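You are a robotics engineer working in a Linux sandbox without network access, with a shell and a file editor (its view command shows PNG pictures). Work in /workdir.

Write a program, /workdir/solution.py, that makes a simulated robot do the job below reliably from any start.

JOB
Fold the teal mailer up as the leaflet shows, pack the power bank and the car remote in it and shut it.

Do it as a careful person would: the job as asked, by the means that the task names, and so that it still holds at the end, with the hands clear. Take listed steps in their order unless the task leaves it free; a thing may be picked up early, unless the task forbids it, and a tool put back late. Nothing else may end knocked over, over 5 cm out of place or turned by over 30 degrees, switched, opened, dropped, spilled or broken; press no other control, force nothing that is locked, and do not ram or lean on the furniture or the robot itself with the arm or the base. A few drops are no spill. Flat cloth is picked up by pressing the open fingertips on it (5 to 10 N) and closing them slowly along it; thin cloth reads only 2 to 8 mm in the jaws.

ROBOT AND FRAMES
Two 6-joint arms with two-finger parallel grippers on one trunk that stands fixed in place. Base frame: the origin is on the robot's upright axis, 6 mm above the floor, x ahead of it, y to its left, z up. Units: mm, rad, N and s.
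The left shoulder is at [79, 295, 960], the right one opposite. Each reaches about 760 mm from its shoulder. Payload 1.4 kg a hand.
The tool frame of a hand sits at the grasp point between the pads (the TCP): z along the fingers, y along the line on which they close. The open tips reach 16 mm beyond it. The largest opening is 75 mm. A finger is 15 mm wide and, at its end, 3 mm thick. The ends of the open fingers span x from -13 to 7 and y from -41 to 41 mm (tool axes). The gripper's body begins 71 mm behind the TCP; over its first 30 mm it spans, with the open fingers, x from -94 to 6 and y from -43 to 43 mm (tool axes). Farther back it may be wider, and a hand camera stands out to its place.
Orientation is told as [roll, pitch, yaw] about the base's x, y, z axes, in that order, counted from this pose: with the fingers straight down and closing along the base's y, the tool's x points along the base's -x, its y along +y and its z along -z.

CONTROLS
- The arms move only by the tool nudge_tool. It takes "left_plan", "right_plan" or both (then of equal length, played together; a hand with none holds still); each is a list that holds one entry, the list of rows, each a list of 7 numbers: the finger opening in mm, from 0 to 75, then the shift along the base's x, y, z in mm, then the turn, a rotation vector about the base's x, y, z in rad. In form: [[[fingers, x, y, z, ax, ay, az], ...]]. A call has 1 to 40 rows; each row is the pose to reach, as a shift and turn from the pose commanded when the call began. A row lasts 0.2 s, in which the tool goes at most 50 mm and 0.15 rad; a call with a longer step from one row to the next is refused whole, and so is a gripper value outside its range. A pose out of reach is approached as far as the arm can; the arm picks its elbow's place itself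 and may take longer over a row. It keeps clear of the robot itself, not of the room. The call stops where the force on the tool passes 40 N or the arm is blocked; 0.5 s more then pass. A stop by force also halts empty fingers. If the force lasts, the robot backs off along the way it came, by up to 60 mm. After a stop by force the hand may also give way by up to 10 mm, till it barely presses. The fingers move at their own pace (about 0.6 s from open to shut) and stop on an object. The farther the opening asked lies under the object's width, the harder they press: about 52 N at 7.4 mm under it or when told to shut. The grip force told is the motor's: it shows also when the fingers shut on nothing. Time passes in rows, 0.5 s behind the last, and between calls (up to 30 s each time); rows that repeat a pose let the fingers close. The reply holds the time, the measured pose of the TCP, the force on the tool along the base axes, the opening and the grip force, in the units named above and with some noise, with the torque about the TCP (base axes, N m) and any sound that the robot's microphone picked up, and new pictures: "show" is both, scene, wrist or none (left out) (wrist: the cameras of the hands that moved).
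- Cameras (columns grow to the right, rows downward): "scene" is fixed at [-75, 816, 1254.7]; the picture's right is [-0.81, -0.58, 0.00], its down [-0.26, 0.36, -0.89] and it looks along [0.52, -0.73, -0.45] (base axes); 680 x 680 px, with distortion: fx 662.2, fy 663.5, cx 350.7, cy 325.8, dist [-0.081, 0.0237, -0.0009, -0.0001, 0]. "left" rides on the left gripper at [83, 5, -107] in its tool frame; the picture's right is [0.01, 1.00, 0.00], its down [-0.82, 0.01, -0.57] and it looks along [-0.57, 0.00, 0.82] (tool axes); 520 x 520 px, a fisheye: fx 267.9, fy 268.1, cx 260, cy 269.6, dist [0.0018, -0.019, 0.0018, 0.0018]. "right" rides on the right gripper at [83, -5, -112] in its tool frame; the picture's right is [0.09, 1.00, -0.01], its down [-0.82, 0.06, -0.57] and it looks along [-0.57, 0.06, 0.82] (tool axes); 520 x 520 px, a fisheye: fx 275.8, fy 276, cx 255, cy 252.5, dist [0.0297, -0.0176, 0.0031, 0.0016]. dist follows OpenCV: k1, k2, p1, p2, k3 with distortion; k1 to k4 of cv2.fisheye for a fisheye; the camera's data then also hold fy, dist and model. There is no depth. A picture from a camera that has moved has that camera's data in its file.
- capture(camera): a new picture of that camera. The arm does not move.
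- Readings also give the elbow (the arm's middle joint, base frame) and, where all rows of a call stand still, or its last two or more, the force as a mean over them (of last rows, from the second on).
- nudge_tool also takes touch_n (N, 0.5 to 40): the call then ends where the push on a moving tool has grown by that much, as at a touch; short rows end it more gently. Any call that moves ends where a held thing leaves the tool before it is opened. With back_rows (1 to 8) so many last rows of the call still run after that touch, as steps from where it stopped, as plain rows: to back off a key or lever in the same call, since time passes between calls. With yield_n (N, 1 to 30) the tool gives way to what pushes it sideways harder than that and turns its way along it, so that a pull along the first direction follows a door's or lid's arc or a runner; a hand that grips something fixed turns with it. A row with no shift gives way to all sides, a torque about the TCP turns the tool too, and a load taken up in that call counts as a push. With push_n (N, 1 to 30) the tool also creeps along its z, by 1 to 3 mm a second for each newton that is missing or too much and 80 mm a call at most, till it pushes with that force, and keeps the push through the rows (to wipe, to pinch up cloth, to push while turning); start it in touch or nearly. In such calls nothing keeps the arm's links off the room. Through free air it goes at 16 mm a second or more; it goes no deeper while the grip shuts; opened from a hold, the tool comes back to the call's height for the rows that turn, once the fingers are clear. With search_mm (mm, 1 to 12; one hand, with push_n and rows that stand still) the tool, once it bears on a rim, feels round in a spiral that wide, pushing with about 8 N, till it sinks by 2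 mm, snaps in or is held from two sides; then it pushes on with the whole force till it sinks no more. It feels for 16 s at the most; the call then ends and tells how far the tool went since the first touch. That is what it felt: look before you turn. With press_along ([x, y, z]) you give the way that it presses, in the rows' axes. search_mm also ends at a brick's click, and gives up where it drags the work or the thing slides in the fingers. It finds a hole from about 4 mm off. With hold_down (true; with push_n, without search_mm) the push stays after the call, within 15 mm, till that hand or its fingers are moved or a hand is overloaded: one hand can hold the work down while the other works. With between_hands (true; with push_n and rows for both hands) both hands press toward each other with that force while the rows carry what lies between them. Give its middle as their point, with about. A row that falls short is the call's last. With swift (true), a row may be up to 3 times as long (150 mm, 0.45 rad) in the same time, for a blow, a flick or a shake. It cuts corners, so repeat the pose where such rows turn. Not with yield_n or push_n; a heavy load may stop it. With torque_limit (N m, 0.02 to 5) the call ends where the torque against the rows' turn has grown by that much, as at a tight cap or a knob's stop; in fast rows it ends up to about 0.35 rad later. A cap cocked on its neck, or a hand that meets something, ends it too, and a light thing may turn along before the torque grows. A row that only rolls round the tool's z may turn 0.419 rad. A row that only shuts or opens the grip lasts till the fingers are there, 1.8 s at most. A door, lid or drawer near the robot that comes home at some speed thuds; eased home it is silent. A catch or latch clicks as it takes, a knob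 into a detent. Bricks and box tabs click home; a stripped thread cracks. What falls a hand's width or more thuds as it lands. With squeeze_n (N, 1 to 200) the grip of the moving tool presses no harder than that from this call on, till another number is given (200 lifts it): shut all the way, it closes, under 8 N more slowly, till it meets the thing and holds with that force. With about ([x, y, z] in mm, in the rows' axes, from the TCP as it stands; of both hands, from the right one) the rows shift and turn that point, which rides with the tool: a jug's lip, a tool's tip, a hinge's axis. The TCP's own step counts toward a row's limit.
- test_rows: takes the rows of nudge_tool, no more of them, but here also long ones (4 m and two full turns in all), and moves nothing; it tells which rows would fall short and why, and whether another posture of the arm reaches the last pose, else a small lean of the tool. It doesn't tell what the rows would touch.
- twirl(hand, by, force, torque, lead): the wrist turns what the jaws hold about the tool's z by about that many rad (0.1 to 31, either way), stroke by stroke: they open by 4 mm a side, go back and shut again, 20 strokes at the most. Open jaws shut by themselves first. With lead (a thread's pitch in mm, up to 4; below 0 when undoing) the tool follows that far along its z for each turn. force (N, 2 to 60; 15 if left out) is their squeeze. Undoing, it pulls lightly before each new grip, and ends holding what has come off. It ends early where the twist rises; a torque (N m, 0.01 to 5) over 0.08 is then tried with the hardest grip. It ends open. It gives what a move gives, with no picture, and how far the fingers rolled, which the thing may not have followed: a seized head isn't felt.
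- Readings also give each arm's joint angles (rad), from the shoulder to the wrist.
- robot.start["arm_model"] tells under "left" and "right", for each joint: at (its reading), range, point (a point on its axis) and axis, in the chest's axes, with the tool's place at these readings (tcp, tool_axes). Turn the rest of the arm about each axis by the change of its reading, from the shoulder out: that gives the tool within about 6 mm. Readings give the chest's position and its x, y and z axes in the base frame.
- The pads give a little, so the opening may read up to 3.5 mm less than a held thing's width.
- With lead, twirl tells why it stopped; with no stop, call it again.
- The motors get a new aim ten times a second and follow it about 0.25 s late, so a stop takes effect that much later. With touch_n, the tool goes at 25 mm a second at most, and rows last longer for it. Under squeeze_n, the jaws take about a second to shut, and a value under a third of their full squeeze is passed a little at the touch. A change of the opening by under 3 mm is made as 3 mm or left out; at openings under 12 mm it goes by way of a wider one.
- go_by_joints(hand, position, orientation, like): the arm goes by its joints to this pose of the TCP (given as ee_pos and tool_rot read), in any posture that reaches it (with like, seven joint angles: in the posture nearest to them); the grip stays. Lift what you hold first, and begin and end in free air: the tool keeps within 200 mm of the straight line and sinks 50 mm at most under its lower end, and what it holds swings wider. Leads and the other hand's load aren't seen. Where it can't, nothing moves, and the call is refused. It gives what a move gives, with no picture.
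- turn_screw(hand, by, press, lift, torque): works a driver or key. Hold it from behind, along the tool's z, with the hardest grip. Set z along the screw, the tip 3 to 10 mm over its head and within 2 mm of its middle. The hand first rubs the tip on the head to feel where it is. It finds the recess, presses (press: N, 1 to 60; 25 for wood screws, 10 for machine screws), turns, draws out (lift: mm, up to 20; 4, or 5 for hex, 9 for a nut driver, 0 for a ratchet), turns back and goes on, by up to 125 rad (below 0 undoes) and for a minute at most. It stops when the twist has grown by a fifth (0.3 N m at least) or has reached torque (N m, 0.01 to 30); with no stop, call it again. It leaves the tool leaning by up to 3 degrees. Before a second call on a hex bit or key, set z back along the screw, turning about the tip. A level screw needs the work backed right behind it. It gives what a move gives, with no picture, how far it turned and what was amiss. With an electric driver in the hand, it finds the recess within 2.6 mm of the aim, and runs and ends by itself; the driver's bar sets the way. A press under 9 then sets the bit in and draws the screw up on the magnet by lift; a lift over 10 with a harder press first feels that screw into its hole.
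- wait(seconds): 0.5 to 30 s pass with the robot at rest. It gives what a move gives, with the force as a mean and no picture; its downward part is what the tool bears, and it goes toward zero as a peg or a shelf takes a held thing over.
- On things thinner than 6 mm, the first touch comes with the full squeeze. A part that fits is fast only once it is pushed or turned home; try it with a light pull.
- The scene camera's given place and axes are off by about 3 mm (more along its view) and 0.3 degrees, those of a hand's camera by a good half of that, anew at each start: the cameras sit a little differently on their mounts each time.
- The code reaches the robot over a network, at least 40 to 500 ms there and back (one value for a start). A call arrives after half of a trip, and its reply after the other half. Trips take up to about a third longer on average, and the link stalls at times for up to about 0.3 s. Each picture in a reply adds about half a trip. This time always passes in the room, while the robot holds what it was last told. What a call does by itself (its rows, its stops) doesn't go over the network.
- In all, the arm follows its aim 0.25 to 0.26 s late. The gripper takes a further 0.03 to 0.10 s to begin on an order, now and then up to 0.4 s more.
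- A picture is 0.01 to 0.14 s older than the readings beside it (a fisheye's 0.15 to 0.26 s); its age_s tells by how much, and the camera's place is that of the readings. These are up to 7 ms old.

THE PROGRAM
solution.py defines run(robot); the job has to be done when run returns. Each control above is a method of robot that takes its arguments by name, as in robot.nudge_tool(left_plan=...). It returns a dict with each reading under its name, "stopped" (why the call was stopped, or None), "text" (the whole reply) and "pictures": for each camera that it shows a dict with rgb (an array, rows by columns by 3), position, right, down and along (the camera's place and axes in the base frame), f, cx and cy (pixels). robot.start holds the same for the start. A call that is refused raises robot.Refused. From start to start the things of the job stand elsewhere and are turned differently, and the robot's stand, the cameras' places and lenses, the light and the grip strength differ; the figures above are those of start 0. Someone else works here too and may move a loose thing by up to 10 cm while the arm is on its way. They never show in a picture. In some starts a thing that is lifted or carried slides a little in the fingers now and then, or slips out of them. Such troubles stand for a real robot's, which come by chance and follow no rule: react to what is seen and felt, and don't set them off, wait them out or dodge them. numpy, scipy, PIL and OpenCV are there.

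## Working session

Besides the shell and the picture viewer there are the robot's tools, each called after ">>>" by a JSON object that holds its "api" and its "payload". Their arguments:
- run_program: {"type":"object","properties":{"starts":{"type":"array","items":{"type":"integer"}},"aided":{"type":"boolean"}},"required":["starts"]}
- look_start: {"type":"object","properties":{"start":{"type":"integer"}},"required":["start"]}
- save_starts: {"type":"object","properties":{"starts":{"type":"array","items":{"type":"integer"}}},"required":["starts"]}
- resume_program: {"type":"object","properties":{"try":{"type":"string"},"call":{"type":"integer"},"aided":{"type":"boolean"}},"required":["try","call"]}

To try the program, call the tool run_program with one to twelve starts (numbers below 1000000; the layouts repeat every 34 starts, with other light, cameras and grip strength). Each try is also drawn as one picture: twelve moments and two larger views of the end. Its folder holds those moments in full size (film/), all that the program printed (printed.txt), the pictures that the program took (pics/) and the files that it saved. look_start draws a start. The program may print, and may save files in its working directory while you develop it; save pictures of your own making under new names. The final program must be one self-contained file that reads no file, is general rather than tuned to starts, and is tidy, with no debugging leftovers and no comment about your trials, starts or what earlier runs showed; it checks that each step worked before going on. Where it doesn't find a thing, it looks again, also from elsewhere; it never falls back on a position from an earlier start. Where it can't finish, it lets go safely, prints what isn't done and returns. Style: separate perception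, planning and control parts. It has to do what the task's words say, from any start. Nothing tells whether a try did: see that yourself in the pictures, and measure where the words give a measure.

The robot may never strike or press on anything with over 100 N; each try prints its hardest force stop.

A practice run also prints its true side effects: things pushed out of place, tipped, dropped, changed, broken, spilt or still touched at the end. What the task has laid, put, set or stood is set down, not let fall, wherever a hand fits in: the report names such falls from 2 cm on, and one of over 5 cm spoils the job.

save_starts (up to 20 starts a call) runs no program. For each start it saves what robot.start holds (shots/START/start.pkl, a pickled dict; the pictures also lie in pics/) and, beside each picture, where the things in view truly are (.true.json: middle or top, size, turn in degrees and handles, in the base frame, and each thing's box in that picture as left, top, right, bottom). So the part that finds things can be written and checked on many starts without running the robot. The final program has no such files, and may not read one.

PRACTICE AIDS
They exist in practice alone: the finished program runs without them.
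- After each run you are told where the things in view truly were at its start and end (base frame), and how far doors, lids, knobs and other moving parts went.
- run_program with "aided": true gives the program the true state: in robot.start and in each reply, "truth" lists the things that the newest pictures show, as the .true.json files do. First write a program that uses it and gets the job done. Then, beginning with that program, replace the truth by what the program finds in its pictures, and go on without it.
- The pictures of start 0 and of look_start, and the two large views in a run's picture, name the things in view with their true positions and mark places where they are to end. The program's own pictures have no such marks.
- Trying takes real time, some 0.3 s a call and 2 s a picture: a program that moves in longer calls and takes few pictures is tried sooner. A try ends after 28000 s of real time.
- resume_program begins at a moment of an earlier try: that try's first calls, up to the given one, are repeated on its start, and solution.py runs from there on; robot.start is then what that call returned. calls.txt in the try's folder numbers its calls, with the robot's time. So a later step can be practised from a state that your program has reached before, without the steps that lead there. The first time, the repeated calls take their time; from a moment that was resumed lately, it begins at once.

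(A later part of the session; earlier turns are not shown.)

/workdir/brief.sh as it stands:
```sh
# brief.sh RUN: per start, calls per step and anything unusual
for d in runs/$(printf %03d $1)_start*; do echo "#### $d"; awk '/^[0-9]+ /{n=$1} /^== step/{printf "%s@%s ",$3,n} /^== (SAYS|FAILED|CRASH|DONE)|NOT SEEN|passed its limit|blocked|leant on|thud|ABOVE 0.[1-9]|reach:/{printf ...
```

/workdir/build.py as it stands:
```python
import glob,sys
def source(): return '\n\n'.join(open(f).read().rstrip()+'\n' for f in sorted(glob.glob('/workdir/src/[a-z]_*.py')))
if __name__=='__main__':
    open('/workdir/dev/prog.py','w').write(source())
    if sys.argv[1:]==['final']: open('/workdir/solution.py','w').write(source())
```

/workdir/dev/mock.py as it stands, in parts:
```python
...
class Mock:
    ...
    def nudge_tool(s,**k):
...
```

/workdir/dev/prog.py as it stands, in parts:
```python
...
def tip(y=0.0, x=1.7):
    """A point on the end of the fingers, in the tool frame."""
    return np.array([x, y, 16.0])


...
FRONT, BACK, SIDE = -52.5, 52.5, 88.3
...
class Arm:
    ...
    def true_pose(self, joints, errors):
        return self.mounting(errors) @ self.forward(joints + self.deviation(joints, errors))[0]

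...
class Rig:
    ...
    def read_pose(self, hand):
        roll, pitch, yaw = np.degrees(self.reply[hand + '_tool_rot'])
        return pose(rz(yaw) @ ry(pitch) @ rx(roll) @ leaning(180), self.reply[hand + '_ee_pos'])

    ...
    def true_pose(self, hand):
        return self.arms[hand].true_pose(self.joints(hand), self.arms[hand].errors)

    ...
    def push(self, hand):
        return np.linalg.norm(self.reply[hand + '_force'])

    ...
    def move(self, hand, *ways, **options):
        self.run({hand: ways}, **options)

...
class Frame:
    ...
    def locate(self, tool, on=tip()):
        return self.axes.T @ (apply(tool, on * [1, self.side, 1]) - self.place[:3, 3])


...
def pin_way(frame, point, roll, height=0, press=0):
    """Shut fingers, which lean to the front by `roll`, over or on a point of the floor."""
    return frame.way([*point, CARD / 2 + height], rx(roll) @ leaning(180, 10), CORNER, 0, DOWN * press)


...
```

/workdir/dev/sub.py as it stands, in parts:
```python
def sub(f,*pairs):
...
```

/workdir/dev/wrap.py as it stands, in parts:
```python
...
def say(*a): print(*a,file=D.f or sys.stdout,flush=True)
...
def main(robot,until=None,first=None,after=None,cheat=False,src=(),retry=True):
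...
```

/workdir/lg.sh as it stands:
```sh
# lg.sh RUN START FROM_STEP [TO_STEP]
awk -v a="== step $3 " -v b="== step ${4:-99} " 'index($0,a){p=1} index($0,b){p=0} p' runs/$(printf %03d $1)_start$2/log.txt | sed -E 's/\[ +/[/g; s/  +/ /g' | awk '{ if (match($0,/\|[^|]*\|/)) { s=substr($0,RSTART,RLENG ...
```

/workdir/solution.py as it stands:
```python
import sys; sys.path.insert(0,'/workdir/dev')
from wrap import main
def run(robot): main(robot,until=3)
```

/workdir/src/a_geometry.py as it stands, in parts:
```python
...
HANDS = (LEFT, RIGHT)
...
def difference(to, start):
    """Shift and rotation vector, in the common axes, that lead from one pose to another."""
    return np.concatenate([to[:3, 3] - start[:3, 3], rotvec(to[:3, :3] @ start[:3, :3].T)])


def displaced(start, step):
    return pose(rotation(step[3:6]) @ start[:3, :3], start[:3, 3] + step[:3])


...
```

```bash
cd /workdir && bash lg.sh 103 253814 2 | cut -c1-190; echo; bash lg.sh 100 43 3 4 | cut -c1-150
```

```text
== step 2 slide it into reach
99 find_blank+5 l e[-1 2 -1] F[-2 1 0] o0/39 r e[0 0 1] F[1 0 1] o0/39 |397 -94 y-35|
102 lay_crosswise+8 l e[1 1 1] F[-3 0 2] o0/39 r e[0 1 1] F[1 0 1] o0/40 
103 lay_crosswise+11 l e[-2 3 0] F[5 3 13] o0/40 r e[-2 12 0] F[-1 -6 8] o0/39 |374 -44 y-2|
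104 lay_crosswise+12 l e[1 1 0] F[-1 1 0] o0/39 r e[0 -2 -1] F[0 0 -1] o0/39 
105 find_blank+5 l e[1 2 1] F[1 0 -1] o0/40 r e[-2 0 1] F[1 1 0] o0/39 
108 lay_crosswise+8 l e[1 0 0] F[-1 0 0] o0/39 r e[-1 0 0] F[0 0 1] o0/39 
109 lay_crosswise+11 l e[2 -4 1] F[0 5 10] o0/39 r e[-2 -5 -1] F[0 6 12] o0/39 |372 -58 y-1|
110 lay_crosswise+12 l e[0 3 -1] F[1 -1 -2] o0/39 r e[-2 1 0] F[0 0 -1] o0/39 
111 find_blank+5 l e[0 -1 1] F[1 -1 0] o0/39 r e[-1 0 -1] F[2 -1 1] o0/39 
== step 3 fold up the front and the back wall
114 fold_front+6 l e[-2 -1 2] F[0 -1 0] o0/39 
115 lift_flap+5 r e[1 0 0] F[0 1 1] o75/0 
 SEEN 0s [365.6 -57.3] -0.9
117 lift_flap+8 r e[-1 -3 -2] F[-1 2 20] o74/0 
118 lift_flap+9 r e[-1 -4 -2] F[1 -2 20] o68/10 |372 -60 y-1|
119 lift_flap+10 r e[-1 -3 -2] F[-1 -2 18] o67/10 
120 lift_flap+12 r e[1 4 -7] F[0 -1 15] o54/0 |372 -57 y-1|front=15
121 lift_flap+13 r e[-2 -8 5] F[1 1 2] o75/0 |372 -56 y-1|
122 lift_flap+14 r e[0 -2 -1] F[1 1 0] o75/0 |372 -55 y-1|
 SEEN 0s [365.3 -53.7] -0.9 front=12(15)
124 lift_flap+5 r e[0 -1 1] F[0 0 0] o75/0 
 SEEN 0s [365.4 -54.4] -0.9
126 lift_flap+8 r e[0 -3 -2] F[0 1 20] o75/0 
127 lift_flap+9 r e[-1 -3 -2] F[1 -1 18] o66/4 |372 -57 y-1|
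128 lift_flap+10 r e[-1 -4 -2] F[1 -2 17] o64/9 
129 lift_flap+12 r e[0 1 -5] F[-3 -8 17] o58/6 front=57
130 lift_flap+13 r e[0 -8 4] F[2 3 0] o74/0 |372 -55 y-1|front=25
131 lift_flap+14 r e[1 0 0] F[1 0 -1] o75/0 
 SEEN 0s [365.7 -52.7] -0.6 front=23(25)
133 fold_front+10 l e[-2 0 1] F[-1 0 1] o0/39 r e[0 0 -1] F[0 1 2] o0/39 
134 fold_front+11 l e[-3 5 -4] F[-1 1 20] o0/40 
 > 135 stopped in row 30 (right hand): the force on the tool passed its limit at 41 N (the readings are from after the stop); the commanded pose is now the measured one
135 fold_front+13 r e[-8 13 11] F[1 -2 4] o0/39 |371 -52 y-1|rfe=-27 front=145 lfe=-27
== SAYS Trying again, as stopped in row 30 (right hand): the force on the tool passed its limit at 41 N (the readings are from after the stop); the commanded pose is now the measured one
136 retreat+9 l e[0 0 0] F[-1 1 2] o0/39 rfe=-23 front=144 lfe=-23
137 retreat+9 l e[-3 5 -7] F[2 -1 0] o0/39 rfe=-20 lfe=-20
138 retreat+9 l e[-2 4 -8] F[-2 -1 -1] o0/39 |371 -51 y-1|
139 retreat+9 r e[0 0 1] F[0 -1 3] o0/40 |371 -50 y-1|rfe=-16 front=141 lfe=-16
140 retreat+9 r e[-1 -3 -1] F[0 1 0] o0/39 |368 -35 y-4|rfe=-12 front=83 lfe=-12
141 retreat+9 r e[-1 -1 -2] F[-1 0 -1] o0/39 
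142 persist+5 l e[-3 7 -5] F[-2 1 -1] o0/39 r e[-2 -1 -1] F[1 1 1] o0/39 
 SEEN 1s [361.7 -32.9] -3.6 front=82(83) lfe=-11(-12) rfe=-9(-12)
145 fold_front+6 l e[-2 3 -5] F[-3 -1 -1] o0/40 
146 fold_front+10 l e[-1 4 -6] F[0 0 2] o0/40 r e[1 -2 0] F[1 0 1] o0/40 
147 fold_front+11 l e[-5 6 -5] F[-1 5 27] o0/39 |369 -38 y-4|
 > 148 stopped in row 30 (right hand): the force on the tool passed its limit at 41 N (the readings are from after the stop); the commanded pose is now the measured one
148 fold_front+13 r e[-9 16 10] F[1 -2 3] o0/39 |369 -35 y-4|rfe=-45 front=151 lfe=-45
== SAYS Trying again, as stopped in row 30 (right hand): the force on the tool passed its limit at 41 N (the readings are from after the stop); the commanded pose is now the measured one
149 retreat+9 l e[0 1 -1] F[0 1 3] o0/39 
150 retreat+9 l e[-2 7 -9] F[0 -1 0] o0/40 |368 -35 y-4|rfe=-41 lfe=-41
151 retreat+9 l e[-2 5 -9] F[0 -1 -1] o0/40 |368 -34 y-4|
152 retreat+9 r e[0 1 0] F[0 -2 5] o0/39 |368 -33 y-4|rfe=-39 lfe=-39
153 retreat+9 r e[0 1 -2] F[-1 0 -1] o0/40 |366 -16 y-7|rfe=-24 front=88 lfe=-24
154 retreat+9 r e[-2 0 -1] F[-1 0 -1] o0/40 
155 persist+5 l e[-3 7 -8] F[0 -1 0] o0/39 r e[1 0 -3] F[0 0 1] o0/39 
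 SEEN 1s [359.1 -14.4] -6.6 front=86(88) lfe=-24(-24) rfe=-22(-24)
158 fold_front+6 l e[0 7 -7] F[-2 -1 -1] o0/39 
159 fold_front+10 l e[-3 7 -4] F[-1 0 2] o0/39 r e[-2 0 -2] F[-1 0 1] o0/39 
160 fold_front+11 l e[-7 7 -6] F[-1 4 28] o0/39 |366 -18 y-7|
161 fold_front+13 r e[-5 0 -3] F[-2 4 19] o0/39 rfe=-74 front=159 lfe=-74
162 fold_front+16 l e[-4 9 -7] F[0 -1 -2] o0/39 
163 fold_front+17 l e[-4 4 -7] F[1 0 -1] o0/39 
 SEEN 0s [359.5 -17. ] -6.8 front=160(161) lfe=-3(-73) rfe=-73(-73)
165 lift_flap+5 l e[-2 5 -6] F[0 1 1] o69/0 
 SEEN 0s [359.3 -16.8] -6.7 lfe=-3(-73)
167 lift_flap+8 l e[-6 5 -4] F[0 2 31] o69/0 
168 lift_flap+9 l e[-6 3 -4] F[-2 4 32] o60/0 
169 lift_flap+10 l e[-6 3 -4] F[-1 2 30] o59/13 
170 lift_flap+12 l e[-2 3 -5] F[-4 1 24] o48/14 tuck=40
171 lift_flap+13 l e[1 13 6] F[2 -7 18] o74/0 tuck=17
172 lift_flap+14 l e[-2 7 -7] F[2 -1 -1] o75/0 front=161
 SEEN 0s [359.8 -16.3] -6.7 tuck=16(17) lfe=-3(-73)
174 fold_back+8 l e[-4 7 -6] F[-1 -2 1] o0/36 
175 fold_back+9 l e[-1 11 -4] F[0 8 9] o0/36 
176 fold_back+10 l e[-4 9 -8] F[0 2 0] o0/35 |367 -19 y-7|back=68 lid=98
178 fold_back+13 l e[-3 -20 5] F[-2 1 14] o0/36 |367 -18 y-7|back=52 lw=-18 tuck=-39 lid=142 rw=-18
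179 fold_back+16 l e[-3 5 -8] F[-1 -1 1] o0/36 back=23 lw=-6 tuck=-18 lid=86 rw=-6
180 fold_back+18 l e[-2 4 -8] F[-1 0 0] o0/35 
 NOT SEEN 2s [359.8 -16.3] -6.7 back=-0(23) lid=-0(86) tuck=16(-18) lfe=-3(-73) lbe=-0(0) lw=0(-6) rbe=-0(0) rw=-0(-6)
182 fold_back+18 l e[-1 8 -10] F[0 -1 -1] o0/36 
 SEEN 2s [358.6 -15.4] -6.1 back=71(23) lid=-5(86) tuck=11(-18) lfe=-3(-73) lbe=-22(0) lw=1(-6) rbe=-35(0) rw=-0(-6)
184 fold_back+8 l e[-2 5 -6] F[-1 0 2] o0/35 
185 fold_back+9 l e[0 11 -4] F[0 10 9] o0/36 
186 fold_back+10 l e[-3 9 -6] F[-1 1 1] o0/36 back=46 tuck=-15 lid=120
188 fold_back+13 l e[-4 -7 5] F[0 8 28] o0/36 rfe=-77 front=163 lfe=-77 back=52 lw=-23 tuck=-41 lid=145 rw=-23
189 fold_back+16 l e[-4 7 -9] F[-1 0 1] o0/35 back=23 lw=-10 tuck=-20 lid=88 rw=-10
190 fold_back+18 l e[-3 7 -5] F[3 1 0] o0/36 
 NOT SEEN 2s [358.6 -15.4] -6.1 back=71(23) lid=-5(88) tuck=11(-20) lfe=-3(-75) lbe=-22(0) lw=1(-10) rbe=-35(0) rw=-0(-10)
192 fold_back+18 l e[-1 8 -6] F[-1 0 0] o0/36 rfe=-75 lfe=-75
 SEEN 0s [359.2 -14.9] -6.2 back=70(23) lid=-3(88) tuck=8(-20) lfe=-3(-75) lbe=-21(0) lw=1(-10) rbe=-35(0) rw=-0(-10)
194 fold_back+8 l e[-3 7 -7] F[-2 -2 1] o0/36 
195 fold_back+9 l e[-1 12 -4] F[0 16 17] o0/36 
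196 fold_back+10 l e[-4 8 -8] F[0 2 0] o0/36 back=45 tuck=-18 lid=121
198 fold_back+13 l e[-2 -12 4] F[1 6 24] o0/35 rfe=-77 lfe=-77 back=52 lw=-24 tuck=-41 lid=145 rw=-24
199 fold_back+16 l e[-4 6 -8] F[0 -1 -1] o0/36 back=23 lw=-11 tuck=-21 lid=89 rw=-11
200 fold_back+18 l e[-1 5 -7] F[1 0 0] o0/36 rfe=-75 lfe=-75
 NOT SEEN 2s [359.2 -14.9] -6.2 back=70(23) lid=-3(89) tuck=8(-21) lfe=-3(-75) lbe=-21(0) lw=1(-11) rbe=-35(0) rw=-0(-11)
202 fold_back+18 l e[0 4 -9] F[0 0 -2] o0/35 
 NOT SEEN 2s [359.2 -14.9] -6.2 back=70(23) lid=-3(89) tuck=8(-21) lfe=-3(-75) lbe=-21(0) lw=1(-11) rbe=-35(0) rw=-0(-11)
204 fold_back+18 l e[-3 4 -10] F[0 0 -1] o0/36 
 NOT SEEN 2s [359.2 -14.9] -6.2 back=70(23) lid=-3(89) tuck=8(-21) lfe=-3(-75) lbe=-21(0) lw=1(-11) rbe=-35(0) rw=-0(-11)
== FAILED NotSeen the mailer is not to be made out
cpu 35 {'rfe': -75, 'front': 161, 'ro': 0, 'rt': 0, 'ri': 0, 'lfe': -75, 'rbe': 0, 'lo': 0, 'back': 23, 'lt': 0, 'li': 0, 'lbe': 0, 'lw': -11, 'tuck': -21, 'lid': 89, 'rw': -11}

== step 3 fold up the front and the back wall
109 fold_front+6 l e[1 2 -1] F[1 0 0] o0/46 |409 -62 y-3|
110 lift_flap+5 r e[1 -2 2] F[-2 -1 2] o74/0 
 SEEN 0s [405.7 -56.8] -1.4
112 lift_flap+8 r e[0 -3 -2] F[1 1 18] o74/0 
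113 lift_flap+9 r e[-1 -4 -3] F[-2 -2 19] o68/8 |409 -63 y-3|
114 lift_flap+10 r e[-1 -3 -3] F[-2 -2 19] o68/8 
115 lift_flap+12 r e[-1 3 -7] F[-3 -4 11] o57/0 |409 -62 y-3|front=14
116 lift_flap+13 r e[1 -6 5] F[3 2 2] o74/0 |410 -60 y-3|
117 lift_flap+14 r e[0 0 0] F[2 1 0] o75/0 
 SEEN 0s [405.4 -53.9] -1.2 front=14(14)
119 fold_front+10 l e[0 2 0] F[-1 2 2] o0/45 r e[1 0 2] F[-3 1 0] o0/46 
120 fold_front+11 l e[-2 4 -4] F[-1 0 18] o0/45 
121 fold_front+13 r e[-1 0 -2] F[0 2 14] o0/45 |410 -59 y-3|lfe=-59 front=155 rfe=-59
122 fold_front+16 l e[-1 0 1] F[0 0 -2] o0/45 lfe=-56 rfe=-56
123 fold_front+17 l e[-1 -1 0] F[1 -1 0] o0/45 
 SEEN 0s [406.4 -53.6] -1.3 front=155(155) lfe=-56(-56) rfe=-56(-56)
125 lift_flap+5 l e[0 -1 1] F[0 0 1] o69/0 
 SEEN 0s [405.4 -52.9] -1.4
127 lift_flap+8 l e[-1 2 -1] F[1 -2 21] o69/0 
128 lift_flap+9 l e[-1 2 -1] F[-1 2 19] o62/9 
129 lift_flap+10 l e[-1 1 -1] F[-3 1 19] o62/9 
130 lift_flap+12 l e[1 -3 -4] F[-3 6 20] o54/8 tuck=41
131 lift_flap+13 l e[-1 9 6] F[1 1 2] o75/0 tuck=16
132 lift_flap+14 l e[0 0 0] F[2 -1 0] o75/0 
 SEEN 0s [404.8 -54.3] -1.6 tuck=14(16)
134 fold_back+8 l e[-1 1 0] F[-2 1 1] o0/45 
135 fold_back+9 l e[0 1 0] F[3 2 -3] o0/45 
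136 fold_back+10 l e[0 -1 4] F[-3 2 2] o0/45 |410 -60 y-3|back=130 lid=8 tuck=18
138 fold_back+13 l e[-1 -14 14] F[0 7 24] o0/46 lfe=-54 lbe=-49 lw=-12 back=154 rfe=-54 lid=-17 tuck=6 rw=-12 rbe=-49
139 fold_back+16 l e[-1 1 -1] F[0 1 -1] o0/45 lbe=-24 lw=-1 back=90 lid=-4 rbe=-24
140 fold_back+18 l e[0 -1 -1] F[-1 0 -1] o0/45 tuck=12
 SEEN 0s [405.8 -56. ] -1.4 back=89(90) lid=-3(-4) lbe=-23(-24) rbe=-23(-24) rw=-0(-12)
142 release_front+4 r e[1 0 -1] F[2 -1 -1] o0/45 |411 -46 y-6|lfe=-29 front=93 rfe=-29 rw=-1
143 release_front+6 l e[0 0 -1] F[0 0 1] o0/46 r e[-1 -1 -1] F[0 0 0] o0/45 
 SEEN 0s [406.6 -41. ] -5.2 front=91(93) tuck=20(12) lfe=-29(-29) rfe=-27(-29)
```

```bash
cd /workdir
grep -h "fold_back+10" runs/09[1-9]*/log.txt runs/100*/log.txt | grep -o "lid=[-0-9]*" | sort | uniq -c | tr '\n' ' '; echo; grep -h "fold_front+13" runs/09[1-9]*/log.txt runs/100*/log.txt | grep -o "lfe=[-0-9]*" | sort | uniq -c | tr '\n' ' '; echo; for d in runs/09[3-9]* runs/100*; do [ -f $d/log.txt ] && echo "$d $(grep -c 'left the tool' $d/log.txt) $(grep -c 'passed its limit' $d/log.txt) $(grep 'examine_box' $d/log.txt | tail -1 | grep -o 'e\[[^]]*\]' | tr '\n' ' ')"; done; grep -h -A1 "passed its limit" runs/09*/log.txt | cut -c1-120 | grep -v SAYS | grep -v retreat
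```

```text
     25 lid=8 
      1 lfe=-55       1 lfe=-57       3 lfe=-58       3 lfe=-59       1 lfe=-60       1 lfe=-61       3 lfe=-62       1 lfe=-65       1 lfe=-66       3 lfe=-67       6 lfe=-68       1 lfe=-69 
runs/093_start1014 1 2 e[ 1 -3 -2] e[1 0 0] 
runs/093_start1044 5 0 e[0 0 0] e[ 0  1 -1] 
runs/093_start745 3 0 e[0 2 1] e[ 1 -1 -1] 
runs/093_start780 2 0 e[-1  1  0] e[ 0 -1 -1] 
runs/093_start815 3 0 e[ 1 -2  0] e[ 0  0 -1] 
runs/093_start821 2 0 e[ 0  0 -1] e[-1 -1 -2] 
runs/093_start857 3 0 e[ 1 -1 -1] e[ 1  0 -1] 
runs/093_start892 3 0 e[0 0 0] e[0 0 0] 
runs/093_start933 4 0 e[ 0 -1  0] e[0 0 1] 
runs/093_start974 2 2 e[1 0 1] e[ 2  0 -1] 
runs/095_start325705 0 0 
runs/096_start1044 1 0 
runs/096_start325705 0 0 
runs/096_start534 0 0 
runs/096_start745 0 0 
runs/096_start857 0 0 
runs/096_start892 0 0 
runs/096_start933 0 0 
runs/096_start974 0 0 
runs/098_start758606 2 0 e[ 0 -1  0] e[-1 -1 -2] 
runs/098_start979490 0 0 
runs/100_start43 2 0 e[ 0  0 -1] e[1 1 0] 
runs/100_start6 2 0 e[ 0 -1  1] e[-1 -1 -1] 
runs/100_start758606 2 0 e[ 2  1 -1] e[ 0  0 -1] 
runs/100_start780 2 0 e[1 0 0] e[-2 -1 -2] 
runs/100_start979490 2 0 e[ 0  1 -1] e[ 0 -1 -1] 
   > 246 stopped in row 1 (right hand): the force on the tool passed its limit at 40 N (the readings are from after the 
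246 latch+4 l e[-2  0 -3] F[0 1 0] o8/57 |493 -3 y-91|back=88 lt=72 front=88 tab 81.8 1.1
   > 247 stops so far: 1, the hardest at 40 N
--
   > 309 stopped in row 3 (left hand): the force on the tool passed its limit at 54 N (the readings are from after the s
309 reach_for+16 l e[ -1 -21  36] F[1 0 5] o61/0 |426 1 y-91|
   > 310 stops so far: 1, the hardest at 54 N
```

```bash
cd /workdir && cat > dev/x1.py <<'E'
from wrap import *
def after(job):
    rig,frame=job.rig,job.frame(job.side); sweep=partial(sweep_way,frame,-1); h=frame.right
    def tell(w):
        p=frame.locate(rig.true_pose(h),tip(3)); q=frame.locate(w.pose,tip(3)); say('      x %.0f r %.0f a %.0f (want r %.0f a %.0f) F %.0f'%(p[0],np.hypot(p[1]+BACK,p[2]),np.degrees(np.arctan2(p[2],-p[1]-BACK)),np.hypot(q[1]+BACK,q[2]),np.degrees(np.arctan2(q[2],-q[1]-BACK)),rig.push(h)))
    rig.move(h, sweep(5, 48, 66), *[sweep(angle, 48) for angle in (7, 20, 40, 60, 80)], sweep(100, 45),speed=8); tell(sweep(100,45))
    for w in [sweep(120, 40), sweep(140, 35), sweep(148,32), sweep(155, 30), sweep(162,30),sweep(168, 30),pin_way(frame, (-22, -14), 36, 10, 6),pin_way(frame, (-22, -20), 42, 10, 12),pin_way(frame, (-22, -26), 48, 9, 16), pin_way(frame, (-22, -33), 55, 8, 20)]:
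        rig.move(h,w,speed=8,show='scene'); tell(w)
E
cat > solution.py <<'E'
import sys; sys.path.insert(0,'/workdir/dev')
from wrap import main
import x1
def run(robot): main(robot,after=x1.after,src=(103,100))
E
sed -n 133,135p runs/103_start253814/calls.txt
```

```text
133 227.4 s nudge_tool
134 230.3 s nudge_tool
135 237.4 s nudge_tool
```

>>> {"api": "resume_program", "payload": {"try": "103_start253814", "call": 134, "aided": true}}

```text
start 253814: the program ran to its end; ended at 247 s after 11 calls; force stops 0; side effects: post box is still touched; post box front is still touched; picture: runs/104_start253814/film.png
truly, at the start (base frame, mm): teal mailer middle [397.0, -94.0, 741.0], turned -35.0 degrees; power bank middle [497.0, -446.0, 747.0], turned -175.0 degrees; teal mailer inside top [399.0, -91.0, 742.0], turned -35.0 degrees; car remote middle [377.0, 178.0, 747.0], turned -160.0 degrees; teal mailer right front ear middle [440.0, -221.0, 741.0], turned to -0.0 degrees (shut 90.0, open 0.0); teal mailer front wall middle [350.0, -161.0, 741.0], turned to 0.0 degrees (shut 90.0, open 0.0); teal mailer right outer wall middle [493.0, -161.0, 741.0], turned to -0.0 degrees (shut 90.0, open 0.0); teal mailer right wall top middle [520.0, -179.0, 741.0], turned to 0.0 degrees (shut 90.0, open 0.0); teal mailer right inner wall middle [546.0, -197.0, 741.0], turned to 0.0 degrees (shut 90.0, open 0.0); teal mailer left front ear middle [262.0, -98.0, 741.0], turned to -0.0 degrees (shut 90.0, open 0.0); teal mailer right back ear middle [531.0, -90.0, 741.0], turned to 0.0 degrees (shut 90.0, open 0.0); teal mailer left outer wall middle [300.0, -27.0, 741.0], turned to -0.0 degrees (shut 90.0, open 0.0); teal mailer back wall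 middle [443.0, -27.0, 741.0], turned to -0.0 degrees (shut 90.0, open 0.0); teal mailer left wall top middle [274.0, -8.0, 741.0], turned to 0.0 degrees (shut 90.0, open 0.0); teal mailer left inner wall middle [247.0, 10.0, 741.0], turned to 0.0 degrees (shut 90.0, open 0.0); teal mailer left back ear middle [354.0, 33.0, 741.0], turned to 0.0 degrees (shut 90.0, open 0.0)
truly, at the end (base frame, mm): teal mailer middle [372.0, -54.0, 741.0], turned -1.0 degrees; power bank middle [497.0, -446.0, 747.0], turned -175.0 degrees; teal mailer inside top [372.0, -50.0, 742.0], turned -1.0 degrees; car remote middle [487.0, 337.0, 747.0], turned -174.0 degrees; teal mailer front wall middle [372.0, -80.0, 752.0], turned to 157.6 degrees (shut 90.0, open 0.0); teal mailer back wall middle [374.0, 27.0, 741.0], turned to 0.0 degrees (shut 90.0, open 0.0); teal mailer left front ear middle [279.0, -88.0, 771.0], turned to -70.1 degrees (shut 90.0, open 0.0); teal mailer right front ear middle [464.0, -91.0, 771.0], turned to -70.1 degrees (shut 90.0, open 0.0); teal mailer left outer wall middle [255.0, -53.0, 741.0], turned to 0.1 degrees (shut 90.0, open 0.0); teal mailer right outer wall middle [490.0, -56.0, 741.0], turned to 0.0 degrees (shut 90.0, open 0.0); teal mailer right back ear middle [481.0, 24.0, 741.0], turned to 0.1 degrees (shut 90.0, open 0.0); teal mailer left back ear middle [266.0, 27.0, 741.0], turned to 0.1 degrees (shut 90.0, open 0.0); teal mailer left wall top middle [222.0, -52.0, 741.0], turned to 0.0 degrees (shut 90.0, open 0.0); teal mailer lid middle [375.0, 107.0, 741.0], turned to -0.0 degrees (shut 90.0, open 0.0); teal mailer right wall top middle [522.0, -57.0, 741.0], turned to -0.0 degrees (shut 90.0, open 0.0); teal mailer left inner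 wall middle [191.0, -52.0, 741.0], turned to -0.0 degrees (shut 90.0, open 0.0)
truly, parts that move: teal mailer right front ear turns from 90 (shut) to 0 (open) degrees: -0 at the start, -76.8 to -0 on the way, -70.1 at the end; teal mailer front wall turns from 90 (shut) to 0 (open) degrees: 0 at the start, 0 to 160.5 on the way, 157.6 at the end; teal mailer right outer wall turns from 90 (shut) to 0 (open) degrees: -0 at the start, -0 to 0.2 on the way, 0 at the end; teal mailer right wall top turns from 90 (shut) to 0 (open) degrees: 0 at the start, 0 to 0 on the way, -0 at the end; teal mailer right inner wall turns from 90 (shut) to 0 (open) degrees: 0 at the start, 0 to 0 on the way, -0 at the end; teal mailer left front ear turns from 90 (shut) to 0 (open) degrees: -0 at the start, -76.8 to -0 on the way, -70.1 at the end; teal mailer right back ear turns from 90 (shut) to 0 (open) degrees: 0 at the start, 0 to 0.1 on the way, 0.1 at the end; teal mailer left outer wall turns from 90 (shut) to 0 (open) degrees: -0 at the start, -0 to 0.3 on the way, 0.1 at the end
```

>>> {"api": "resume_program", "payload": {"try": "100_start43", "call": 120, "aided": true}}

```text
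start 43: the program ran to its end; ended at 221 s after 11 calls; force stops 0; side effects: post box is still touched; post box front is still touched; picture: runs/105_start43/film.png
truly, at the start (base frame, mm): teal mailer middle [463.0, 13.0, 751.0], turned -24.0 degrees; power bank middle [389.0, 336.0, 758.0], turned 144.0 degrees; teal mailer inside top [464.0, 17.0, 753.0], turned -24.0 degrees; car remote middle [431.0, -344.0, 757.0], turned 91.0 degrees; teal mailer left inner wall middle [297.0, 88.0, 751.0], turned to 0.0 degrees (shut 90.0, open 0.0); teal mailer left wall top middle [326.0, 75.0, 751.0], turned to 0.0 degrees (shut 90.0, open 0.0); teal mailer left front ear middle [331.0, -15.0, 751.0], turned to -0.0 degrees (shut 90.0, open 0.0); teal mailer left back ear middle [397.0, 131.0, 751.0], turned to 0.0 degrees (shut 90.0, open 0.0); teal mailer left outer wall middle [356.0, 62.0, 751.0], turned to -0.0 degrees (shut 90.0, open 0.0); teal mailer front wall middle [429.0, -61.0, 751.0], turned to 0.0 degrees (shut 90.0, open 0.0); teal mailer left lid wing middle [440.0, 201.0, 751.0], turned to 0.0 degrees (shut 90.0, open 0.0); teal mailer back wall middle [496.0, 88.0, 751.0], turned to -0.0 degrees (shut 90.0, open 0.0); teal mailer right front ear middle [528.0, -104.0, 751.0], turned to -0.0 degrees (shut 90.0, open 0.0); teal mailer lid middle [529.0, 161.0, 751.0], turned to -0.0 degrees (shut 90.0, open 0.0); teal mailer right outer wall middle [570.0, -35.0, 751.0], turned to -0.0 degrees (shut 90.0, open 0.0); teal mailer tuck flap middle [560.0, 230.0, 751.0], turned to -0.0 degrees (shut 90.0, open 0.0)
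truly, at the end (base frame, mm): teal mailer middle [410.0, -60.0, 751.0], turned -3.0 degrees; power bank middle [389.0, 336.0, 758.0], turned 144.0 degrees; teal mailer inside top [410.0, -56.0, 753.0], turned -3.0 degrees; car remote middle [431.0, -344.0, 757.0], turned 91.0 degrees; teal mailer front wall middle [409.0, -86.0, 762.0], turned to 157.8 degrees (shut 90.0, open 0.0); teal mailer back wall middle [414.0, 22.0, 751.0], turned to 0.0 degrees (shut 90.0, open 0.0); teal mailer left front ear middle [316.0, -90.0, 782.0], turned to -69.7 degrees (shut 90.0, open 0.0); teal mailer right front ear middle [501.0, -99.0, 782.0], turned to -69.7 degrees (shut 90.0, open 0.0); teal mailer left outer wall middle [293.0, -54.0, 751.0], turned to 0.0 degrees (shut 90.0, open 0.0); teal mailer right outer wall middle [527.0, -65.0, 751.0], turned to 0.0 degrees (shut 90.0, open 0.0); teal mailer right back ear middle [522.0, 15.0, 751.0], turned to 0.1 degrees (shut 90.0, open 0.0); teal mailer left back ear middle [306.0, 25.0, 751.0], turned to 0.1 degrees (shut 90.0, open 0.0); teal mailer left wall top middle [260.0, -53.0, 751.0], turned to -0.0 degrees (shut 90.0, open 0.0); teal mailer lid middle [418.0, 101.0, 751.0], turned to -0.0 degrees (shut 90.0, open 0.0); teal mailer right wall top middle [560.0, -67.0, 751.0], turned to 0.0 degrees (shut 90.0, open 0.0); teal mailer right lid wing middle [516.0, 97.0, 751.0], turned to 0.1 degrees (shut 90.0, open 0.0)
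truly, parts that move: teal mailer left inner wall turns from 90 (shut) to 0 (open) degrees: 0 at the start, 0 to 0 on the way, -0 at the end; teal mailer left wall top turns from 90 (shut) to 0 (open) degrees: 0 at the start, 0 to 0 on the way, -0 at the end; teal mailer left front ear turns from 90 (shut) to 0 (open) degrees: -0 at the start, -72.7 to -0 on the way, -69.7 at the end; teal mailer left back ear turns from 90 (shut) to 0 (open) degrees: 0 at the start, 0 to 0.1 on the way, 0.1 at the end; teal mailer left outer wall turns from 90 (shut) to 0 (open) degrees: -0 at the start, -0 to -0 on the way, 0 at the end; teal mailer front wall turns from 90 (shut) to 0 (open) degrees: 0 at the start, 0 to 159.3 on the way, 157.8 at the end; teal mailer left lid wing turns from 90 (shut) to 0 (open) degrees: 0 at the start, 0 to 0.1 on the way, 0.1 at the end; teal mailer back wall turns from 90 (shut) to 0 (open) degrees: -0 at the start, -0 to -0 on the way, 0 at the end
```

```bash
cd /workdir && for d in $(ls -d runs/10[45]*); do echo $d; sed -E 's/\[ +/[/g; s/  +/ /g' $d/log.txt | cut -c1-130; done
```

```text
runs/104_start253814
135 after+4 r e[0 -7 -7] F[-1 -5 0] o0/39 |372 -55 y-1|front=91
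 x -22 r 38 a 92 (want r 46 a 100) F 5
136 after+6 r e[-1 -5 -5] F[0 -4 2] o0/39 |372 -55 y-1|front=117
 x -23 r 39 a 117 (want r 46 a 120) F 5
137 after+6 r e[-2 -6 -2] F[-1 -8 7] o0/39 |372 -55 y-1|rfe=-3 front=137 lfe=-3
 x -24 r 40 a 137 (want r 46 a 140) F 11
138 after+6 r e[-2 -8 0] F[0 -10 10] o0/39 |372 -55 y-1|rfe=-12 front=141 lfe=-12
 x -24 r 40 a 142 (want r 46 a 148) F 14
139 after+6 r e[-3 -8 2] F[-1 -12 15] o0/39 |372 -55 y-1|rfe=-23 front=146 lfe=-23
 x -25 r 40 a 147 (want r 46 a 155) F 19
140 after+6 r e[-3 -8 4] F[1 -13 21] o0/39 |372 -55 y-1|rfe=-40 front=151 lfe=-40
 x -25 r 40 a 153 (want r 46 a 162) F 25
141 after+6 r e[-3 -7 4] F[1 -13 19] o0/40 |372 -55 y-1|rfe=-76 front=160 lfe=-76
 x -25 r 40 a 161 (want r 46 a 168) F 23
142 after+6 r e[-7 -5 -1] F[-1 -8 17] o0/39 |372 -54 y-1|
 x -24 r 38 a 160 (want r 43 a 161) F 19
143 after+6 r e[-6 -1 -1] F[-1 -2 14] o0/39 |372 -54 y-1|
 x -23 r 36 a 158 (want r 37 a 157) F 14
144 after+6 r e[-5 0 -1] F[-2 2 13] o0/39 |372 -54 y-1|rfe=-73 front=159 lfe=-73
 x -22 r 31 a 155 (want r 31 a 154) F 13
145 after+6 r e[-4 -2 -3] F[-1 3 15] o0/39 |372 -54 y-1|rfe=-71 lfe=-71
 x -20 r 21 a 153 (want r 24 a 149) F 15
== DONE
cpu 1 {'rfe': -71, 'front': 158, 'ro': 0, 'rt': 0, 'ri': 0, 'lfe': -71, 'rbe': 0, 'lo': 0, 'back': 0, 'lt': 0, 'li': 0, 'lbe': 0, 
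runs/105_start43
121 after+4 r e[0 -7 -6] F[0 -5 1] o0/44 |410 -60 y-3|front=90
 x -22 r 39 a 92 (want r 46 a 100) F 5
122 after+6 r e[0 -5 -3] F[3 -3 1] o0/45 |410 -60 y-3|front=115
 x -22 r 41 a 116 (want r 46 a 120) F 4
123 after+6 r e[0 -5 -1] F[-2 -6 4] o0/46 |410 -60 y-3|front=135
 x -22 r 41 a 137 (want r 46 a 140) F 8
124 after+6 r e[0 -7 2] F[0 -8 8] o0/45 |410 -60 y-3|lfe=-8 front=139 rfe=-8
 x -22 r 41 a 141 (want r 46 a 148) F 11
125 after+6 r e[-1 -7 3] F[-2 -10 16] o0/46 |410 -60 y-3|lfe=-19 front=144 rfe=-19
 x -23 r 42 a 147 (want r 46 a 155) F 19
126 after+6 r e[-1 -7 6] F[0 -12 18] o0/45 |410 -60 y-3|lfe=-32 front=148 rfe=-32
 x -23 r 42 a 151 (want r 46 a 162) F 21
127 after+6 r e[-1 -6 6] F[0 -9 16] o0/46 |410 -60 y-3|lfe=-61 front=157 rfe=-61
 x -23 r 42 a 158 (want r 46 a 168) F 18
128 after+6 r e[-4 -3 0] F[-1 -5 13] o0/45 |410 -60 y-3|lfe=-73 front=159 rfe=-73
 x -21 r 40 a 159 (want r 43 a 161) F 13
129 after+6 r e[-3 0 0] F[-2 -1 12] o0/45 |410 -60 y-3|
 x -20 r 37 a 158 (want r 37 a 157) F 12
130 after+6 r e[-2 2 0] F[0 3 12] o0/46 |410 -60 y-3|lfe=-71 rfe=-71
 x -19 r 32 a 156 (want r 31 a 154) F 12
131 after+6 r e[-2 0 -3] F[0 5 17] o0/45 |410 -60 y-3|
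 x -19 r 23 a 156 (want r 24 a 149) F 17
== DONE
cpu 1 {'li': 0, 'lt': 0, 'lfe': -70, 'lbe': 0, 'lo': 0, 'front': 158, 'lw': 0, 'back': 0, 'rfe': -70, 'lid': 0, 'ro': 0, 'tuck': 0
```

```bash
cd /workdir && cat dev/sub.py | head -20; cd dev && python3 - <<'E'
from sub import sub
sub('c','''        self.clicks = 0

''','''        self.rests = dict.fromkeys(HANDS, np.inf)
        self.clicks = 0

''','''        try:
            self.reply = self.robot.nudge_tool(''','''        loaded = [hand for hand in HANDS if self.push(hand) > 12]
        try:
            self.reply = self.robot.nudge_tool(''','''            self.ordered = {hand: self.read_pose(hand) for hand in HANDS}
        return trouble
''','''            self.ordered = {hand: self.read_pose(hand) for hand in HANDS}
            self.rests.update(dict.fromkeys(loaded if 'left the tool' in trouble else HANDS, 0))
        return trouble

    def recentre(self, hand):
        """A stop under load leaves the ordered pose in doubt; each rest in free air since then tells it better."""
        self.rests[hand] += 1
        ordered = self.ordered[hand]
        self.ordered[hand] = displaced(ordered, difference(self.read_pose(hand), ordered) / self.rests[hand])
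''')
sub('g','''        self.rig.run(plans, speed=40, turn=0.14, dwell=4)
''','''        self.rig.run(plans, speed=40, turn=0.14, dwell=4)
        for hand in plans:
            self.rig.recentre(hand)
''')
E
cd .. && python3 build.py && grep -n "def displaced" -A6 src/a_geometry.py && grep -n "def rotation" -A4 src/a_geometry.py && cat > solution.py <<'E'
import sys; sys.path.insert(0,'/workdir/dev')
from wrap import main
def run(robot): main(robot)
E
```

```text
def sub(f,*pairs):
    import glob
    p=glob.glob('/workdir/src/%s_*.py'%f)[0] if len(f)==1 else '/workdir/'+f; s=open(p).read()
    for a,b in zip(pairs[::2],pairs[1::2]):
        if isinstance(a,tuple):
            i=s.index(a[0]); j=s.index(a[1],i) if a[1] else len(s); s=s[:i]+b+s[j:]
        else:
            assert a in s,a; s=s.replace(a,b)
    open(p,'w').write(s)
100:def displaced(start, step):
101-    return pose(rotation(step[3:6]) @ start[:3, :3], start[:3, 3] + step[:3])
102-
103-
104-def shifted(start, shift):
105-    return pose(start[:3, :3], start[:3, 3] + shift)
106-
41:def rotation(vector):
42-    return cv2.Rodrigues(np.asarray(vector, float))[0]
43-
44-
45-def rotvec(matrix):
```

>>> {"api": "run_program", "payload": {"starts": [253814], "aided": true}}

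```text
start 253814: the program ran to its end; ended at 850 s after 425 calls; force stops 1, the hardest at 42 N; side effects: none; picture: runs/106_start253814/film.png
truly, at the start (base frame, mm): teal mailer middle [397.0, -94.0, 741.0], turned -35.0 degrees; power bank middle [497.0, -446.0, 747.0], turned -175.0 degrees; teal mailer inside top [399.0, -91.0, 742.0], turned -35.0 degrees; car remote middle [377.0, 178.0, 747.0], turned -160.0 degrees; teal mailer right front ear middle [440.0, -221.0, 741.0], turned to -0.0 degrees (shut 90.0, open 0.0); teal mailer front wall middle [350.0, -161.0, 741.0], turned to 0.0 degrees (shut 90.0, open 0.0); teal mailer right outer wall middle [493.0, -161.0, 741.0], turned to -0.0 degrees (shut 90.0, open 0.0); teal mailer right wall top middle [520.0, -179.0, 741.0], turned to 0.0 degrees (shut 90.0, open 0.0); teal mailer right inner wall middle [546.0, -197.0, 741.0], turned to 0.0 degrees (shut 90.0, open 0.0); teal mailer left front ear middle [262.0, -98.0, 741.0], turned to -0.0 degrees (shut 90.0, open 0.0); teal mailer right back ear middle [531.0, -90.0, 741.0], turned to 0.0 degrees (shut 90.0, open 0.0); teal mailer left outer wall middle [300.0, -27.0, 741.0], turned to -0.0 degrees (shut 90.0, open 0.0); teal mailer back wall middle [443.0, -27.0, 741.0], turned to -0.0 degrees (shut 90.0, open 0.0); teal mailer left wall top middle [274.0, -8.0, 741.0], turned to 0.0 degrees (shut 90.0, open 0.0); teal mailer left inner wall middle [247.0, 10.0, 741.0], turned to 0.0 degrees (shut 90.0, open 0.0); teal mailer left back ear middle [354.0, 33.0, 741.0], turned to 0.0 degrees (shut 90.0, open 0.0)
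truly, at the end (base frame, mm): teal mailer middle [432.0, 17.0, 741.0], turned -95.0 degrees; teal mailer left wall top middle [439.0, 101.0, 799.0], turned to 81.0 degrees (shut 90.0, open 0.0); teal mailer left outer wall middle [440.0, 105.0, 770.0], turned to 89.6 degrees (shut 90.0, open 0.0); teal mailer left inner wall middle [439.0, 98.0, 771.0], turned to 98.2 degrees (shut 90.0, open 0.0); teal mailer right wall top middle [425.0, -68.0, 799.0], turned to 80.3 degrees (shut 90.0, open 0.0); teal mailer right outer wall middle [425.0, -72.0, 770.0], turned to 89.6 degrees (shut 90.0, open 0.0); teal mailer right inner wall middle [425.0, -65.0, 771.0], turned to 98.9 degrees (shut 90.0, open 0.0); teal mailer front wall middle [379.0, 21.0, 769.0], turned to 89.1 degrees (shut 90.0, open 0.0); teal mailer lid middle [432.0, 17.0, 796.0], turned to 91.3 degrees (shut 90.0, open 0.0)
truly, parts that move: teal mailer right front ear turns from 90 (shut) to 0 (open) degrees: -0 at the start, -70.5 to 165.9 on the way, 89.5 at the end; teal mailer front wall turns from 90 (shut) to 0 (open) degrees: 0 at the start, 0 to 159.6 on the way, 89.1 at the end; teal mailer right outer wall turns from 90 (shut) to 0 (open) degrees: -0 at the start, -0 to 90.7 on the way, 89.6 at the end; teal mailer right wall top turns from 90 (shut) to 0 (open) degrees: 0 at the start, 0 to 98.1 on the way, 80.3 at the end; teal mailer right inner wall turns from 90 (shut) to 0 (open) degrees: 0 at the start, 0 to 111.4 on the way, 98.9 at the end; teal mailer left front ear turns from 90 (shut) to 0 (open) degrees: -0 at the start, -70.5 to 161.3 on the way, 89.5 at the end; teal mailer right back ear turns from 90 (shut) to 0 (open) degrees: 0 at the start, -47.9 to 167.5 on the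 way, 89.5 at the end; teal mailer left outer wall turns from 90 (shut) to 0 (open) degrees: -0 at the start, -0 to 90.6 on the way, 89.6 at the end
```

```bash
cd /workdir && bash brief.sh 106; bash lg.sh 106 253814 3 4 | grep -v "retreat\|SEEN\|SAYS\| > " | sed -n '18,60p' | cut -c1-110; grep examine_box runs/106*/log.txt | tail -3 | cut -c1-90
```

```text
#### runs/106_start253814
0@ 1@76 2@98 3@111 
  [134]    > 135 stopped in row 30 (right hand): the force on the tool passed its limit at 42 N (the readings are from after the stop); th
  [135] == SAYS Trying again, as stopped in row 30 (right hand): the force on the tool passed its limit at 42 N (the readings are from aft
4@170 5@181 6@201 7@255 8@304 9@351 10@398 11@404 
  [425] == DONE
134 fold_front+11 l e[-3 4 -4] F[-2 1 21] o0/38 
135 fold_front+13 r e[-8 12 11] F[2 -3 3] o0/40 |373 -52 y-1|rfe=-27 front=145 lfe=-27
142 persist+5 l e[-3 7 -4] F[-1 0 0] o0/38 r e[-3 -1 0] F[-1 0 0] o0/39 
145 fold_front+6 l e[2 -3 0] F[-2 -1 0] o0/38 
146 fold_front+10 l e[3 -1 -1] F[-1 1 1] o0/38 r e[3 -1 0] F[0 0 2] o0/40 
147 fold_front+11 l e[-1 2 -4] F[-1 1 22] o0/38 
148 fold_front+13 r e[-2 -1 -3] F[-1 3 16] o0/39 rfe=-70 front=158 lfe=-70
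149 fold_front+16 l e[1 -2 -1] F[-1 1 -2] o0/38 rfe=-68 lfe=-68
150 fold_front+17 l e[1 -3 -1] F[0 0 -1] o0/38 
152 lift_flap+5 l e[2 -2 0] F[1 -1 1] o69/0 
154 lift_flap+8 l e[1 2 -2] F[-1 0 19] o69/0 
155 lift_flap+9 l e[1 2 -2] F[-1 1 21] o61/5 
156 lift_flap+10 l e[1 1 -2] F[0 1 19] o59/13 
157 lift_flap+12 l e[1 -3 -5] F[-2 5 19] o54/7 tuck=42
158 lift_flap+13 l e[1 8 5] F[3 -1 2] o74/0 tuck=17
159 lift_flap+14 l e[0 2 0] F[0 1 -1] o75/0 
161 fold_back+8 l e[0 0 0] F[-2 -2 1] o0/39 
162 fold_back+9 l e[0 0 -1] F[1 3 -1] o0/39 
163 fold_back+10 l e[-2 -1 2] F[-1 1 2] o0/39 back=131 tuck=19 lid=8
165 fold_back+13 l e[-1 -11 11] F[0 8 23] o0/39 rfe=-66 lfe=-66 rbe=-48 back=153 lbe=-48 lw=-16 tuck=10 lid=-1
166 fold_back+16 l e[0 0 0] F[3 0 -1] o0/40 rfe=-68 lfe=-68 rbe=-23 back=90 lbe=-23 lw=-4 lid=-3
167 fold_back+18 l e[-1 -1 -2] F[0 0 -1] o0/39 tuck=13
169 release_front+4 r e[2 0 -1] F[0 0 -1] o0/39 |372 -24 y-5|rfe=-37 front=96 lfe=-37 rw=-4
170 release_front+6 l e[2 -2 1] F[-1 0 0] o0/39 r e[0 0 -2] F[0 0 0] o0/39 
352 examine_box+1 r e[1 1 0] F[ 0 -1  0] o62/0 l e[ 1 -1  1] F[ 1 -1  1] o39/0 |438 11 y-9
398 examine_box+1 r e[-1  1 -2] F[-1  1  0] o35/0 l e[0 0 0] F[0 1 0] o0/37 |441 14 y-95|
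404 examine_box+1 r e[-1  0  1] F[ 1 -2  0] o0/38 l e[0 1 0] F[0 1 0] o0/37 |441 14 y-95|
```

```bash
cd /workdir/dev && python3 - <<'E'
from sub import sub
sub('g','''                     sweep(120, 40), sweep(140, 35), sweep(155, 30), sweep(168, 30),
                     pin_way(frame, (-22, -20), 42, 10, 12), pin_way(frame, (-22, -33), 55, 8, 20), speed=8)
''','''                     sweep(120, 40), sweep(140, 35), speed=8)
            rig.move(frame.right, sweep(155, 30), sweep(168, 30), speed=1.3)
            rig.move(frame.right, pin_way(frame, (-22, -20), 42, 10, 12), pin_way(frame, (-22, -33), 55, 8, 20), speed=8)
''','''            rig.move(hand, *[sweep(*row) for row in (
                (138, 45, 90), (140, 40, 48, 3), (150, 30, 48, 6), (156, 22, 48, 10),
                (160, 15, 48, 15 + 3 * attempt))], speed=8, dwell=30)
''','''            rig.move(hand, sweep(138, 45, 90), sweep(140, 40, 48, 3), speed=8)
            rig.move(hand, *[sweep(*row) for row in (
                (150, 30, 48, 6), (156, 22, 48, 10), (160, 15, 48, 15 + 3 * attempt))], speed=3, dwell=30)
''')
E
cd .. && python3 build.py && cat > solution.py <<'E'
import sys; sys.path.insert(0,'/workdir/dev')
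from wrap import main
def run(robot): main(robot,until=3)
E
```

```text
(no output)
```

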